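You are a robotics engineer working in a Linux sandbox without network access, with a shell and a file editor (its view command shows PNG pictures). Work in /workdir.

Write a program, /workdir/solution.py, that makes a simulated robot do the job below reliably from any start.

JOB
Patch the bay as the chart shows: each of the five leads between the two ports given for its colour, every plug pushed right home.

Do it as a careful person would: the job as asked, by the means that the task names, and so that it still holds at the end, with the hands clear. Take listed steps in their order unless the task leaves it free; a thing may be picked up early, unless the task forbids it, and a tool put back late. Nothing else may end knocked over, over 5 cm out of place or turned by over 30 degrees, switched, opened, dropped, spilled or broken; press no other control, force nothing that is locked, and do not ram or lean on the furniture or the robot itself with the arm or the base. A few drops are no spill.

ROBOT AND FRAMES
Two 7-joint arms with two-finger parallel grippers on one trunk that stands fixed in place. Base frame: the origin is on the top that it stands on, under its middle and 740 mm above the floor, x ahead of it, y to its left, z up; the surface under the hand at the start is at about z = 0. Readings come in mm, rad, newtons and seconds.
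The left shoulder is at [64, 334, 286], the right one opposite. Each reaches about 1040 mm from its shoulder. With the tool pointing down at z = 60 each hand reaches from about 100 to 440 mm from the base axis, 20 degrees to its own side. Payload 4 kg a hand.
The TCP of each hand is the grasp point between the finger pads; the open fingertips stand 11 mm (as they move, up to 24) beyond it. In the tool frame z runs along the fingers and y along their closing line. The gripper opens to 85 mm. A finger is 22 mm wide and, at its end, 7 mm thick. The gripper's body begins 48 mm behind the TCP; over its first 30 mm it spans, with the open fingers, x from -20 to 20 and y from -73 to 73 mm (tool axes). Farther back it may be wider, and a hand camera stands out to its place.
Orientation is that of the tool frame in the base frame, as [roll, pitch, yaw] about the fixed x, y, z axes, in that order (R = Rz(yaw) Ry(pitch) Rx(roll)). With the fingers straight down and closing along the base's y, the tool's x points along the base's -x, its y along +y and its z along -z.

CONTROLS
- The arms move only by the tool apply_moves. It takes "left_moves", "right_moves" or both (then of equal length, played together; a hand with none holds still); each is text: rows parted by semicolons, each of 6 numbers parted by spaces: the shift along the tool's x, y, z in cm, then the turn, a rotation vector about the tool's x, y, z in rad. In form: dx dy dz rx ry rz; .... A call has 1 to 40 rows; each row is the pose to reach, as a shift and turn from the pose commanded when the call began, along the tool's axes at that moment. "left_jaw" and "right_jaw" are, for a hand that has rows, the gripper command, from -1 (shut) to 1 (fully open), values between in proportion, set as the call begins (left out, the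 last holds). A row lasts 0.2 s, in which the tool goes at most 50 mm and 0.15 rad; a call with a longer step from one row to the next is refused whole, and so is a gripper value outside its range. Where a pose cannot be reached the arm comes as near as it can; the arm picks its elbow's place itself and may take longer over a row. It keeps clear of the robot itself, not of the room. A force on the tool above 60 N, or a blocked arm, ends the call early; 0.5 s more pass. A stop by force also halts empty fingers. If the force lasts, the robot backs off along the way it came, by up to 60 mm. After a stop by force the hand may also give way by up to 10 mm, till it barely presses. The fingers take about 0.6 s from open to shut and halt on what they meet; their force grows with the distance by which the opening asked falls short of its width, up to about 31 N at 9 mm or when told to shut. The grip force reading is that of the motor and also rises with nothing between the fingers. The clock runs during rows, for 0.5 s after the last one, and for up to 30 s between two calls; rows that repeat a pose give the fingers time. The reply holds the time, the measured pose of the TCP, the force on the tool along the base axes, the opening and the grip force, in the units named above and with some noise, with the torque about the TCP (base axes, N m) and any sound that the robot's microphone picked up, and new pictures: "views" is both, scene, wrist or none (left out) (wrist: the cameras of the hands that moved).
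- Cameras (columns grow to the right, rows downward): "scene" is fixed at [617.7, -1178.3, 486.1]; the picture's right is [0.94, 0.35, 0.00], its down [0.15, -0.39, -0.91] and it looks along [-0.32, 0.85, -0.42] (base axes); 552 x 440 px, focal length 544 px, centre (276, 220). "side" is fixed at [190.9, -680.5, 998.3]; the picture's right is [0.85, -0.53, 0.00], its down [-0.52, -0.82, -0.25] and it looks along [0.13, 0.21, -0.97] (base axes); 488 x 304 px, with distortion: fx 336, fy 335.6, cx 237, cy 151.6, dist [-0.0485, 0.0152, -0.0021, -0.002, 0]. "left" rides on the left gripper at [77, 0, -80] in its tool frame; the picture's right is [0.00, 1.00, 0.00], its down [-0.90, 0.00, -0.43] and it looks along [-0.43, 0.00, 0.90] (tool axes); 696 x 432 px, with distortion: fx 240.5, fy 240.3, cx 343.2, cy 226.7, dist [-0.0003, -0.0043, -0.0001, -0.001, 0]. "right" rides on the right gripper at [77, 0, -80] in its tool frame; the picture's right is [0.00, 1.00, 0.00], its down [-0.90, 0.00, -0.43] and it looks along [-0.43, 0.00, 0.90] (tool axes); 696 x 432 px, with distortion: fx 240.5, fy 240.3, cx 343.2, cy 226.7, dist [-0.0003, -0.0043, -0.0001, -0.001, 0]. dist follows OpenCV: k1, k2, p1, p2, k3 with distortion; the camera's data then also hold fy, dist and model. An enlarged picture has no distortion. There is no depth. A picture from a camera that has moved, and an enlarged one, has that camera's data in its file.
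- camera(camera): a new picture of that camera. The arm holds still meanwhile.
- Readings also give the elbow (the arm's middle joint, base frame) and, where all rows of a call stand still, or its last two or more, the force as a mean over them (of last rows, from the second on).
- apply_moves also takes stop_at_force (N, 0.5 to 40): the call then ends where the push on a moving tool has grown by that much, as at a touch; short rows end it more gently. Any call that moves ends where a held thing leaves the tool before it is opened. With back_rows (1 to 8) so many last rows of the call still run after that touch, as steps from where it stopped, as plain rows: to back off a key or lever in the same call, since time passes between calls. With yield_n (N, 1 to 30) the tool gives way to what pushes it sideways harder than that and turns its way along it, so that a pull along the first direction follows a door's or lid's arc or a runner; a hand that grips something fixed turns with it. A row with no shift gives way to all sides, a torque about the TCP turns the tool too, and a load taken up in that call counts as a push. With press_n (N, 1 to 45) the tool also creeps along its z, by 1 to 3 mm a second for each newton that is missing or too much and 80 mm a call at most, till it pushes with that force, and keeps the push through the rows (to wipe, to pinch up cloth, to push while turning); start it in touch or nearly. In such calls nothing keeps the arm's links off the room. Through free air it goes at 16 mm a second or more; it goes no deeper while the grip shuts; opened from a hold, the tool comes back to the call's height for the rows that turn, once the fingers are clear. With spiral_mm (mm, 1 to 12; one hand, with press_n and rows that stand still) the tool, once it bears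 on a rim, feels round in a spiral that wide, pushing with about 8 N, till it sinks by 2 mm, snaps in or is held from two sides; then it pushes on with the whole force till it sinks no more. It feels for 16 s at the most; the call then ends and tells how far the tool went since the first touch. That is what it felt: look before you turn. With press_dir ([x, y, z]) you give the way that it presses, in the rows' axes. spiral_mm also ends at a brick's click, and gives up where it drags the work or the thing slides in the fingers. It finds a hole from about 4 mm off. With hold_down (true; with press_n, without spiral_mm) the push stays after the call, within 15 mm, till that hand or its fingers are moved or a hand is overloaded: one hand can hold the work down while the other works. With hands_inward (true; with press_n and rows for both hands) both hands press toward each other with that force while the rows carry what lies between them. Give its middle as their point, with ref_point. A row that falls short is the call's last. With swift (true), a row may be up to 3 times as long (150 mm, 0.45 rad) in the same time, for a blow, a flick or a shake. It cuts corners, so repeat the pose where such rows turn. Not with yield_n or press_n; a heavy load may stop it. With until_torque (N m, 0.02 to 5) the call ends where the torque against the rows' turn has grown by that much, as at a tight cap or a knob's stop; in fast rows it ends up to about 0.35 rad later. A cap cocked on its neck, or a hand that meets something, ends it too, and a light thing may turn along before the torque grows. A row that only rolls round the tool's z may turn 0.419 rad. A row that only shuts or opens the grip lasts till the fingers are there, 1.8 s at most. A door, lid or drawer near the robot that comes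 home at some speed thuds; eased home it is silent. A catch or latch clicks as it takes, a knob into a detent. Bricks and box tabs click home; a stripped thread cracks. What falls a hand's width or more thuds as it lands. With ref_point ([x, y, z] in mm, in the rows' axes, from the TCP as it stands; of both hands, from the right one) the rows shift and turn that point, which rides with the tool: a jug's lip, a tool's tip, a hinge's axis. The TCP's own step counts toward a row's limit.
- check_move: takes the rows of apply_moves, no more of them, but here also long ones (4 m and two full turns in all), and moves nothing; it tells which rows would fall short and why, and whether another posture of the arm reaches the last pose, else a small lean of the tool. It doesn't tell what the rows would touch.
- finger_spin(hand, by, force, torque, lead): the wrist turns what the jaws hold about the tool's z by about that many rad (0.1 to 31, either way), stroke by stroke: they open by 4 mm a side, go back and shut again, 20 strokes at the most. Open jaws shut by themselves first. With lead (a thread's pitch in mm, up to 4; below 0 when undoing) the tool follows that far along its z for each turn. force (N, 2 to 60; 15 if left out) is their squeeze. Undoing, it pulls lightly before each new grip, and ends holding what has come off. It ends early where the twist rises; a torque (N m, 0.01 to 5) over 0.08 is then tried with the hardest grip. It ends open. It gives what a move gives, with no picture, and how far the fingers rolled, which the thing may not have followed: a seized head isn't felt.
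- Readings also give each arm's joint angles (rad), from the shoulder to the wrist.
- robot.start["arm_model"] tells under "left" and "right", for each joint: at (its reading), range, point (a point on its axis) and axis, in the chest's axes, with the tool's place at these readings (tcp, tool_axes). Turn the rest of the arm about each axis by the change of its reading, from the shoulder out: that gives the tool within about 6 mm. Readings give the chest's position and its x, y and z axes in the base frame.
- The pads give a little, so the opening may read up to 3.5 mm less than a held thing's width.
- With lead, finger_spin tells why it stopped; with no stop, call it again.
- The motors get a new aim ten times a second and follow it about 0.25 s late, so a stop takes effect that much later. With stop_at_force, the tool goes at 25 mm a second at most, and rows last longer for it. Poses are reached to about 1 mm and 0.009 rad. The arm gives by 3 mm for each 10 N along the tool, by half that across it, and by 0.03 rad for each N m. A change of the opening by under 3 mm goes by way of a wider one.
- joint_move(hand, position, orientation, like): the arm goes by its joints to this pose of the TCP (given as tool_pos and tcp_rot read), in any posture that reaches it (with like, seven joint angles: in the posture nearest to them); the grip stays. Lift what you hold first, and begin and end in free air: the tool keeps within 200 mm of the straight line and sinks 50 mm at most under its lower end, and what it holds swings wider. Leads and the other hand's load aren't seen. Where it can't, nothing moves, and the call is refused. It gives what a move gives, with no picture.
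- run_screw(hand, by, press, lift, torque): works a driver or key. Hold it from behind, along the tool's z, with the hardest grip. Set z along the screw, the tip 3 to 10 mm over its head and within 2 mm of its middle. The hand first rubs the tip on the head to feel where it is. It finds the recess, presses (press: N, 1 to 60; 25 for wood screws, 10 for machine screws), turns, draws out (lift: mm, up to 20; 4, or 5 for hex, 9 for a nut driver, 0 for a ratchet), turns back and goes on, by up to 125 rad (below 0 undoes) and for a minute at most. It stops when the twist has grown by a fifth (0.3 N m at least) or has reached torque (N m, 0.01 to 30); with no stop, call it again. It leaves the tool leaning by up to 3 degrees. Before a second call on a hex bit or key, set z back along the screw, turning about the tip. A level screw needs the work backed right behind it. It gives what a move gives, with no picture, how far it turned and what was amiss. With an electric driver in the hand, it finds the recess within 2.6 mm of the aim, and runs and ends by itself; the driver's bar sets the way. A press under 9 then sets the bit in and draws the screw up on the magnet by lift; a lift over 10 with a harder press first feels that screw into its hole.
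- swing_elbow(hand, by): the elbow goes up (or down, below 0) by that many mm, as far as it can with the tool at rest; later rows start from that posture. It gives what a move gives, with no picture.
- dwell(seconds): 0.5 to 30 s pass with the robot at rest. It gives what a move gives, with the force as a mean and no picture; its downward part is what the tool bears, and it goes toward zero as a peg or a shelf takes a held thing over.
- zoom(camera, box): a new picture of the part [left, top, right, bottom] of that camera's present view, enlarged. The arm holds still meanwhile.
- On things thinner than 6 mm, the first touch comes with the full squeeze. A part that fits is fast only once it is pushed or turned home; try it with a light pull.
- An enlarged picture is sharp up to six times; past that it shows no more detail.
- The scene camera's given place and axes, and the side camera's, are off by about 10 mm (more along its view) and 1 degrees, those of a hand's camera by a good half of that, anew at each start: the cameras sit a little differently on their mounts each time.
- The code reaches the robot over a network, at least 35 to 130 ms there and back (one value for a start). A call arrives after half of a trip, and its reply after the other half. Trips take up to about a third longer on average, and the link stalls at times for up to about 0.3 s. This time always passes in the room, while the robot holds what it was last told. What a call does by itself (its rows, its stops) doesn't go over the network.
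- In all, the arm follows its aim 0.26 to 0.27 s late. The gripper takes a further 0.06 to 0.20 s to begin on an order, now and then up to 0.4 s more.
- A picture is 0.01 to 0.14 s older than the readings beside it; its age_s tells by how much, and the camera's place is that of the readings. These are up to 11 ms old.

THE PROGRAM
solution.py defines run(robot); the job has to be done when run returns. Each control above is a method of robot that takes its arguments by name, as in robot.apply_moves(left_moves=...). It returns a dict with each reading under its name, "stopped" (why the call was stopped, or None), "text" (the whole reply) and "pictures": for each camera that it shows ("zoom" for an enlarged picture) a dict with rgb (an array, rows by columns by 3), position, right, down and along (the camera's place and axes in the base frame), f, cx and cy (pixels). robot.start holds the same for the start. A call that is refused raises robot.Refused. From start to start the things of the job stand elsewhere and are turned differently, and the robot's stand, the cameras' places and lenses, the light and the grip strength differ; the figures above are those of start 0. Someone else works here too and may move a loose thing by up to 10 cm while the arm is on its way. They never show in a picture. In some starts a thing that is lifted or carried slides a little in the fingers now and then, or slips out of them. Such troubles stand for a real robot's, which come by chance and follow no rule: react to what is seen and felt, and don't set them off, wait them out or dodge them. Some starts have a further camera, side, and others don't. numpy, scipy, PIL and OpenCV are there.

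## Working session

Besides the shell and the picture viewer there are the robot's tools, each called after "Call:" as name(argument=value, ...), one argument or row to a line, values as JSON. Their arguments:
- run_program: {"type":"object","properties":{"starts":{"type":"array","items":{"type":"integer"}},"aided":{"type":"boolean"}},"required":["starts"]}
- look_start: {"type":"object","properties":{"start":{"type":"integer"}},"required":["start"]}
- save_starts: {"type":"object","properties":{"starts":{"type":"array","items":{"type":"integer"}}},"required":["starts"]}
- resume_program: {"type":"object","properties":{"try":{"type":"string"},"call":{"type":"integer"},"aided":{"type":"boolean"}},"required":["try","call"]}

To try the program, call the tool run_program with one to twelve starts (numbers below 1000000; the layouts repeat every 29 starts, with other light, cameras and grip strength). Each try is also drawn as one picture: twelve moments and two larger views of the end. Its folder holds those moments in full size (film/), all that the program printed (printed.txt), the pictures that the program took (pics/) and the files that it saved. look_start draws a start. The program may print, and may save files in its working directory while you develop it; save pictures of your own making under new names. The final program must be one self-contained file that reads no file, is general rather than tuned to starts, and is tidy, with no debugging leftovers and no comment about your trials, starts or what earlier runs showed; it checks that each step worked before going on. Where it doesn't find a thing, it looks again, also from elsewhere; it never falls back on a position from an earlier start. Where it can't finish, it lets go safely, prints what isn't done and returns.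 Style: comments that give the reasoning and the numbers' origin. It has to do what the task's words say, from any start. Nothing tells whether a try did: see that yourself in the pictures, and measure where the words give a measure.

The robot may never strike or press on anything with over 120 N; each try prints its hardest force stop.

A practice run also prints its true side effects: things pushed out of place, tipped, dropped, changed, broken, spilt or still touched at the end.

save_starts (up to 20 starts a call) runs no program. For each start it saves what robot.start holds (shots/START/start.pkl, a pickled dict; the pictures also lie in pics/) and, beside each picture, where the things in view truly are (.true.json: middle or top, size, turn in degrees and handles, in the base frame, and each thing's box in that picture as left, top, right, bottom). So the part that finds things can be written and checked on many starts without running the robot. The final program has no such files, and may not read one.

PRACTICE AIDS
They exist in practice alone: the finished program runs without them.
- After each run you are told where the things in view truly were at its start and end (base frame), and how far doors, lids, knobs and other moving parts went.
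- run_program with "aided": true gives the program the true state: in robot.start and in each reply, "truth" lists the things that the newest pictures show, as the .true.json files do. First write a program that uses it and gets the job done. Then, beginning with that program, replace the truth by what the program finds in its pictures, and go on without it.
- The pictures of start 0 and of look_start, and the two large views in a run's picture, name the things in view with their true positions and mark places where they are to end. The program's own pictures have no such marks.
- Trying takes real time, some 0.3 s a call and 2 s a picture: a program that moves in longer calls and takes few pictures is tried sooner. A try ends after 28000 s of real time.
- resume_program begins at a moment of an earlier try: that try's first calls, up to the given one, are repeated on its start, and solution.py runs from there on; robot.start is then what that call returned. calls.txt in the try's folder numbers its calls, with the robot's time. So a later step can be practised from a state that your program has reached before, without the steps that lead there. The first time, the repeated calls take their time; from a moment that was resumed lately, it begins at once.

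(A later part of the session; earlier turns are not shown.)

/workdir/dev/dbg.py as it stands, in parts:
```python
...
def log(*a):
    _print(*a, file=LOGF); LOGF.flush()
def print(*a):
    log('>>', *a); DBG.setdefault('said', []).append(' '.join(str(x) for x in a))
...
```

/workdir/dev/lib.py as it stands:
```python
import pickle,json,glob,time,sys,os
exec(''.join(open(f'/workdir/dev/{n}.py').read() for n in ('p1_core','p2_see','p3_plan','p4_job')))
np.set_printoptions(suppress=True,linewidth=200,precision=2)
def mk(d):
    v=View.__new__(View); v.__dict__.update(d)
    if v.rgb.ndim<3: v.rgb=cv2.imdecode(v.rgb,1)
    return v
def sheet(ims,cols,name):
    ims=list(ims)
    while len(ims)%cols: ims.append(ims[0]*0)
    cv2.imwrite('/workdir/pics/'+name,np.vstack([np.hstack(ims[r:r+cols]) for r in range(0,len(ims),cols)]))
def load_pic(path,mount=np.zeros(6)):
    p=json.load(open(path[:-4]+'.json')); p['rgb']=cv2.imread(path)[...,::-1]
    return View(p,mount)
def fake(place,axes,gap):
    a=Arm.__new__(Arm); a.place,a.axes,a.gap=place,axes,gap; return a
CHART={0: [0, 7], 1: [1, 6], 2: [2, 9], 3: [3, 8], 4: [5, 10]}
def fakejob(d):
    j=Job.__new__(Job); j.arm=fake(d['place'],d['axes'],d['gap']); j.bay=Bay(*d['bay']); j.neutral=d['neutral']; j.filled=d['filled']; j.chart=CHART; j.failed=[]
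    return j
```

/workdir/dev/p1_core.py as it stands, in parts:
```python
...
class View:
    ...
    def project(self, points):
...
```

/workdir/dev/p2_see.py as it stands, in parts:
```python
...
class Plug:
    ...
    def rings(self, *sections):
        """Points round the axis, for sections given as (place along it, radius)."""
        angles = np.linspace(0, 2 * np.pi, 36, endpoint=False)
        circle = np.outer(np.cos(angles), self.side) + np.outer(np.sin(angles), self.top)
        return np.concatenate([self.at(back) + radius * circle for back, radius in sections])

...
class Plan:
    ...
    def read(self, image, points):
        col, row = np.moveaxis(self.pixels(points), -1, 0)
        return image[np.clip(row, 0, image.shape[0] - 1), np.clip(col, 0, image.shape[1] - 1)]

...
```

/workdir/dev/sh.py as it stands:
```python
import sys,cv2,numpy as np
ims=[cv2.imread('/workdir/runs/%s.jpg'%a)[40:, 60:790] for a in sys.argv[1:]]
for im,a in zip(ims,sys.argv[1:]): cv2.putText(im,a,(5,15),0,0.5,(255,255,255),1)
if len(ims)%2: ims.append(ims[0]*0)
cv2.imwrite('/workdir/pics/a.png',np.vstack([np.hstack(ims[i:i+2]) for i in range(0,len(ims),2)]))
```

```bash
cd /workdir; f=runs/010_start60/log.txt; n=$(grep -n 'bay has moved' $f | head -1 | cut -d: -f1); sed -n "$((n-17)),$((n-1))p" $f | cut -c1-190| sed 's/array//g'; grep -A3 'bay has moved' runs/010_start70/log.txt | head -0; grep '^MAP 4[34]' runs/010_start70/log.txt | cut -c1-200; python dev/sh.py 010_start60/s027 010_start60/s028 010_start70/s041 010_start70/s043
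```

```text
MAP 26 survey yellow [ 188.  -109.6    7. ] hd 32 pitch 0.00 sc 1.50; yellow [227.  -84.6   7. ] hd 32 pitch 0.00 sc 1.50; green [-176.8 -128.     7. ] hd -4 pitch 0.00 sc 1.50; green [-130.
CHOOSE [('blue [195.4 -34.    7. ] hd -58 pitch 0.00 sc 1.15', 9)] {0: 0, 1: 0, 2: 0, 3: 0, 4: 0}
   413s look_down_on/hover at [172.7  -1.2 125.3] F [-0.3 -0.1  0.4] gap 85.1 j7 -2.00  
MAP 27 look 
EXAMINE blue [195.5 -33.1   6.9] hd -55 pitch 0.00 sc 0.76 path 220
GRIP none
GRIP [132.9 -76.1   6.9] hd -54 tilt 0.08 roll 0.00 gap 13.0 draw [([   9.1, -166.8,   32.5]), ([   9.1, -166.8,   32.5]), ([   9.1, -166.8,   26.5])]
>> towing a blue plug into the open
   417s close_on/hover at [133.3 -77.5 123.3] F [-0.3  0.2  0.7] gap 12.5 j7 -2.37  
   421s tow/close_on at [130.7 -77.1  42.8] F [-0.6 -0.5 -0.4] gap 12.5 j7 -2.24  
   422s tow/close_on at [131.8 -75.3  25.3] F [0.6 0.3 1.5] gap 12.5 j7 -2.21 row 1 : asked 
   424s tow/close_on at [131.6 -77.4  26. ] F [1.2 0.5 0.1] gap 3.2 j7 -2.21  
   431s next_plug/tow at [   9.2 -166.7   28.9] F [3.1 4.5 0.7] gap 3.2 j7 -1.79  
   434s let_go/set_gap at [  10.1 -165.3   30.3] F [1.6 2.2 1.1] gap 9.9 j7 -1.79  
   435s tow/let_go at [   8.1 -167.1   48.7] F [2.  2.4 0. ] gap 10.5 j7 -1.88  
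   436s let_go/rise at [  10.4 -166.   123.7] F [ 6.7 12.5 -6.2] gap 10.5 j7 -2.21  
   439s look_from/hover at [-38.2 -30.3 269.7] F [-0.8 -0.5 -0.7] gap 21.7 j7 -2.29  
MAP 43 survey yellow [200.3 -81.6   7. ] hd -25 pitch 0.00 sc 1.50; yellow [157.3 -64.6   7. ] hd -25 pitch 0.00 sc 1.45; blue [  77.7 -146.4    7. ] hd -67 pitch 0.00 sc 1.41
MAP 44 look 
```

View /workdir/pics/a.png

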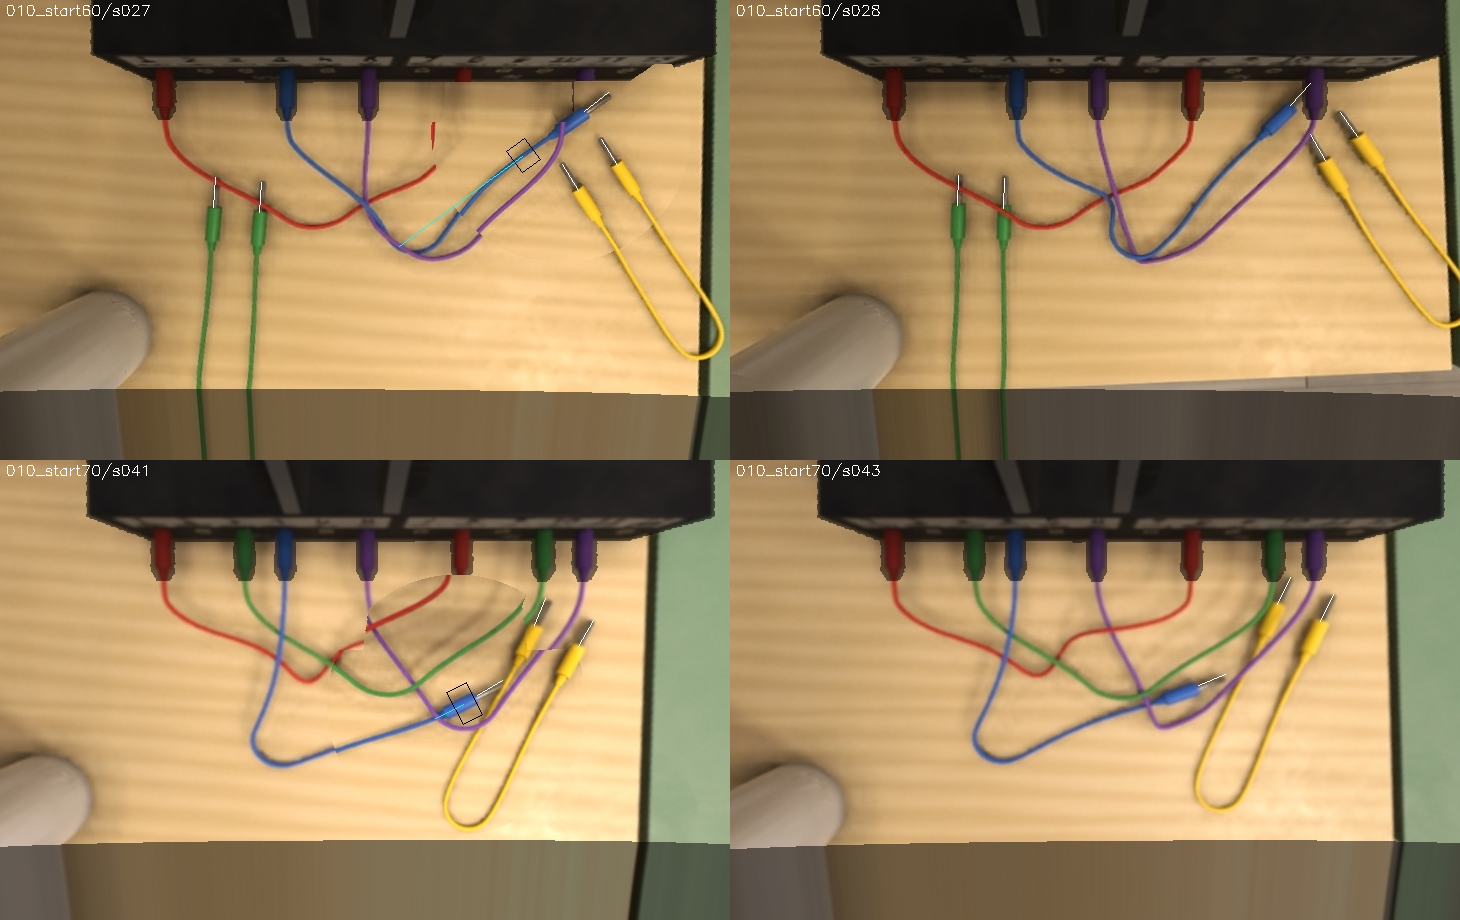

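```bash
cd /workdir; python - <<'E'
import glob,re
from collections import Counter
c=Counter()
for f in glob.glob('runs/010_*/log.txt'):
    L=open(f).read().split('\n')
    for i,l in enumerate(L):
        if l.startswith('PUSH '):
            room=float(l.split()[-1]); d=float(l.split()[3]); j=i+1; seq=''
            while not L[j].startswith('PUSHED'): seq+='S' if 'snap' in L[j] else 'n'; j+=1
            c[('fresh' if d<0 else 'regrip','room' if room>31.5 else 'short',seq)]+=1
for k in sorted(c): print(k,c[k])
E
f=runs/010_start83/log.txt; n=$(grep -n 'fell short' $f | head -1 | cut -d: -f1); sed -n "$((n-3)),$((n))p" $f | cut -c1-170; python - <<'E'
exec(open('/workdir/dev/lib.py').read())
ims=[]
for f in ('010_start59/d023','010_start59/d024'):
    d=pickle.load(open(glob.glob('/workdir/runs/'+f+'*')[0],'rb')); v=mk(d['view']); g=Plug(*d['guess']); im=v.rgb[...,::-1].copy()
    cv2.polylines(im,[cv2.convexHull(v.project(g.rings((0,7),(34,7))).astype(np.int32))],True,(255,255,255),1)
    ims.append(im[:,200:500])
sc=cv2.imread(sorted(glob.glob('/workdir/runs/010_start60/film/*'))[-1]); print(sorted(glob.glob('/workdir/runs/010_start60/film/*'))[-3:],sc.shape)
ims.append(cv2.resize(sc,(sc.shape[1]*432//sc.shape[0],432)))
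cv2.imwrite('/workdir/pics/a.png',np.hstack(ims))
E
```

```text
('fresh', 'room', 'S') 7
('fresh', 'room', 'nS') 39
('fresh', 'room', 'nn') 18
('fresh', 'short', 'n') 14
('regrip', 'room', 'S') 31
CHOOSE [('blue [ 112.9 -165.9    7. ] hd -83 pitch 0.00 sc 1.32', 9)] {0: 0, 1: 12, 2: 0, 3: 8, 4: 0}
   743s look_down_on/hover at [ 49.2 -95.6 161.1] F [ 0.8 -0.4 -0.3] gap 85.1 j7 3.06  
   744s look_down_on/hover at [ 53.3 -98.5 154.8] F [-0.  -0.6 -0.2] gap 85.1 j7 3.06  
>> the arm fell short of a pose
['/workdir/runs/010_start60/film/09_556s.png', '/workdir/runs/010_start60/film/10_690s.png', '/workdir/runs/010_start60/film/11_835s.png'] (400, 640, 3)Traceback (most recent call last):
  File "<stdin>", line 9, in <module>
    return _nx.concatenate(arrs, 1, dtype=dtype, casting=casting)
           ~~~~~~~~~~~~~~~^^^^^^^^^^^^^^^^^^^^^^^^^^^^^^^^^^^^^^^
ValueError: all the input array dimensions except for the concatenation axis must match exactly, but along dimension 0, the array at index 0 has size 434 and the array at index 2 has size 432
```

View /workdir/pics/a.png

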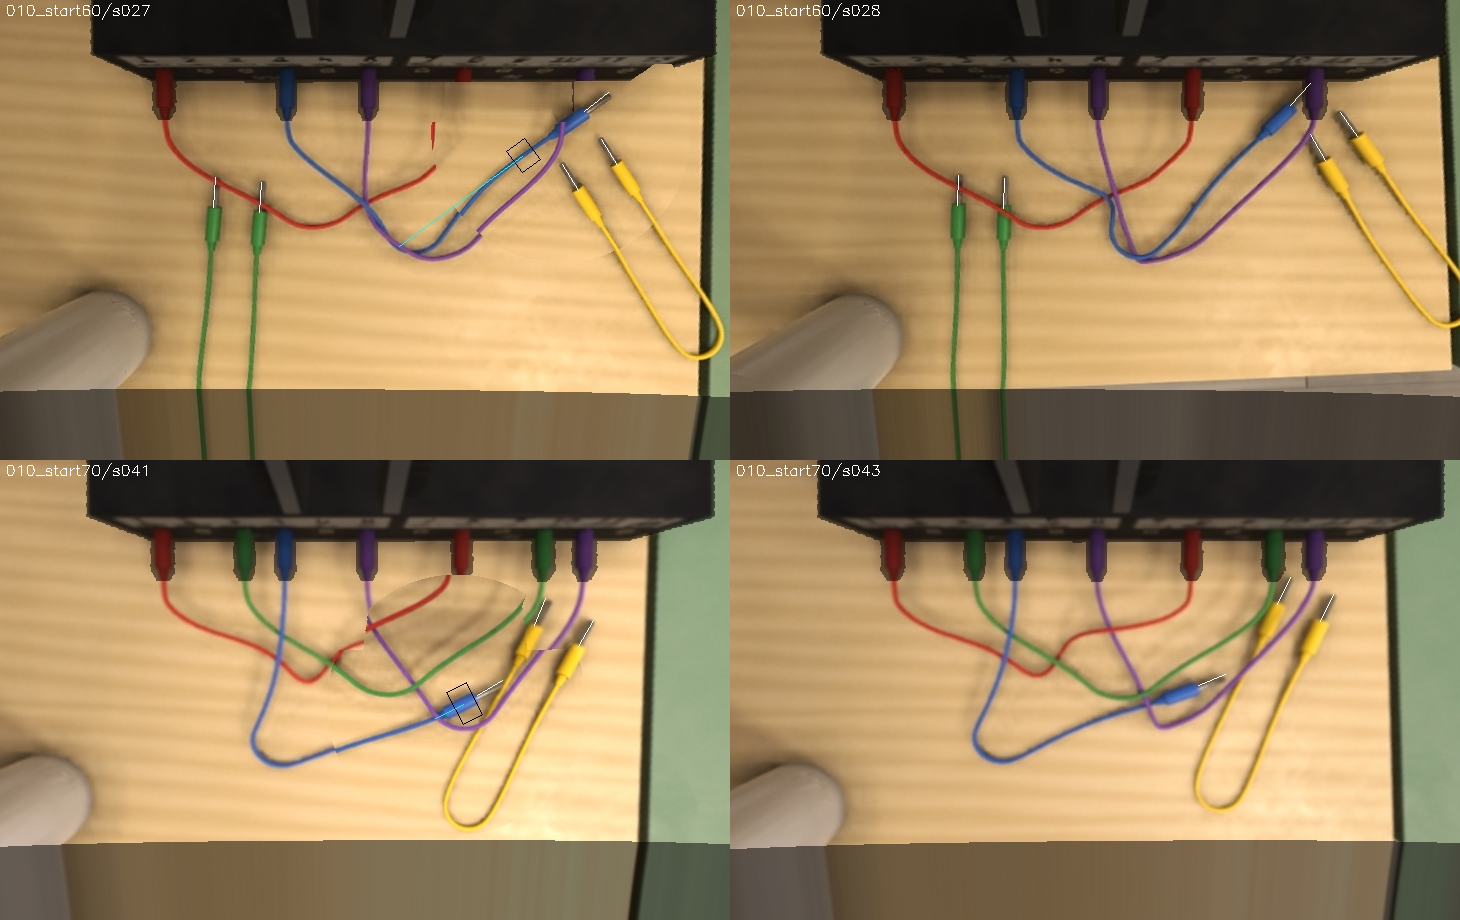

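```bash
cd /workdir; f=runs/010_start83/log.txt; n=$(grep -n 'j7 [123]\.' $f | head -1 | cut -d: -f1); sed -n "$((n-4)),$((n+3))p" $f | cut -c1-150 | sed 's/array//g'; grep -n 'j7 [23]\.' $f | cut -c1-130 | head -8; python - <<'E'
exec(open('/workdir/dev/lib.py').read())
ims=[]
for f in ('010_start59/d023','010_start59/d024'):
    d=pickle.load(open(glob.glob('/workdir/runs/'+f+'*')[0],'rb')); v=mk(d['view']); g=Plug(*d['guess']); im=v.rgb[...,::-1].copy()
    cv2.polylines(im,[cv2.convexHull(v.project(g.rings((0,7),(34,7))).astype(np.int32))],True,(255,255,255),1)
    ims.append(im[:400,220:480])
ims.append(cv2.imread(sorted(glob.glob('/workdir/runs/010_start60/film/*'))[0]))
cv2.imwrite('/workdir/pics/a.png',np.hstack(ims))
E
```

```text
GRIP [  19.3 -241.6    6.8] hd -156 tilt 0.08 roll -0.00 gap 22.0 draw [([   9. , -218.3,   32.2]), ([  -2.9, -237.5,   32.2]), ([  -2.
>> towing a yellow plug into the open
   643s hover/rise at [  13.6 -185.6  125.4] F [-0.2 -0.2  0.4] gap 85.3 j7 -1.70  
   648s close_on/hover at [  15.8 -212.9  126.9] F [-0.4  1.6  0.2] gap 85.3 j7 0.06  
   652s close_on/hover at [  18.9 -239.8  124.7] F [-0.1  0.7  0.7] gap 21.7 j7 1.40  
   656s tow/close_on at [  18.8 -240.4   43.6] F [ 0.9 -0.4  0. ] gap 21.7 j7 1.17  
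   657s tow/close_on at [  18.1 -241.9   24.8] F [ 1.2 -0.9  2.7] gap 21.7 j7 1.14  
   659s tow/close_on at [  18.7 -239.1   25.1] F [-0.1  0.1 -0.6] gap 14.5 j7 1.13  
427:   666s tow/let_go at [  -4.8 -236.6   47.3] F [ 0.1 -0.1 -0.1] gap 21.4 j7 2.08  
428:   667s let_go/rise at [  -3.8 -236.8  125.5] F [ 0.3 -0.4  0. ] gap 21.4 j7 2.38  
429:   670s look_from/hover at [-39.5 -29.6 268.9] F [-0.   1.3  0. ] gap 21.4 j7 3.06  
432:   674s look_down_on/hover at [   5.3 -183.6  125. ] F [ 0.1 -0.1  0.7] gap 85.4 j7 3.06  
444:   677s look_from/hover at [-41.8 -30.8 271.1] F [-1.   0.2 -0.6] gap 22.4 j7 2.99  
447:   680s look_down_on/hover at [   5.9 -187.7  124.4] F [0.9 0.5 0.5] gap 85.4 j7 3.06  
459:   684s look_from/hover at [-42.1 -27.9 269.9] F [ 0.2 -0.2 -0.1] gap 21.9 j7 2.97  
462:   686s look_down_on/hover at [   3.6 -183.6  124. ] F [ 0.3 -0.  -0.1] gap 84.8 j7 3.05  
```

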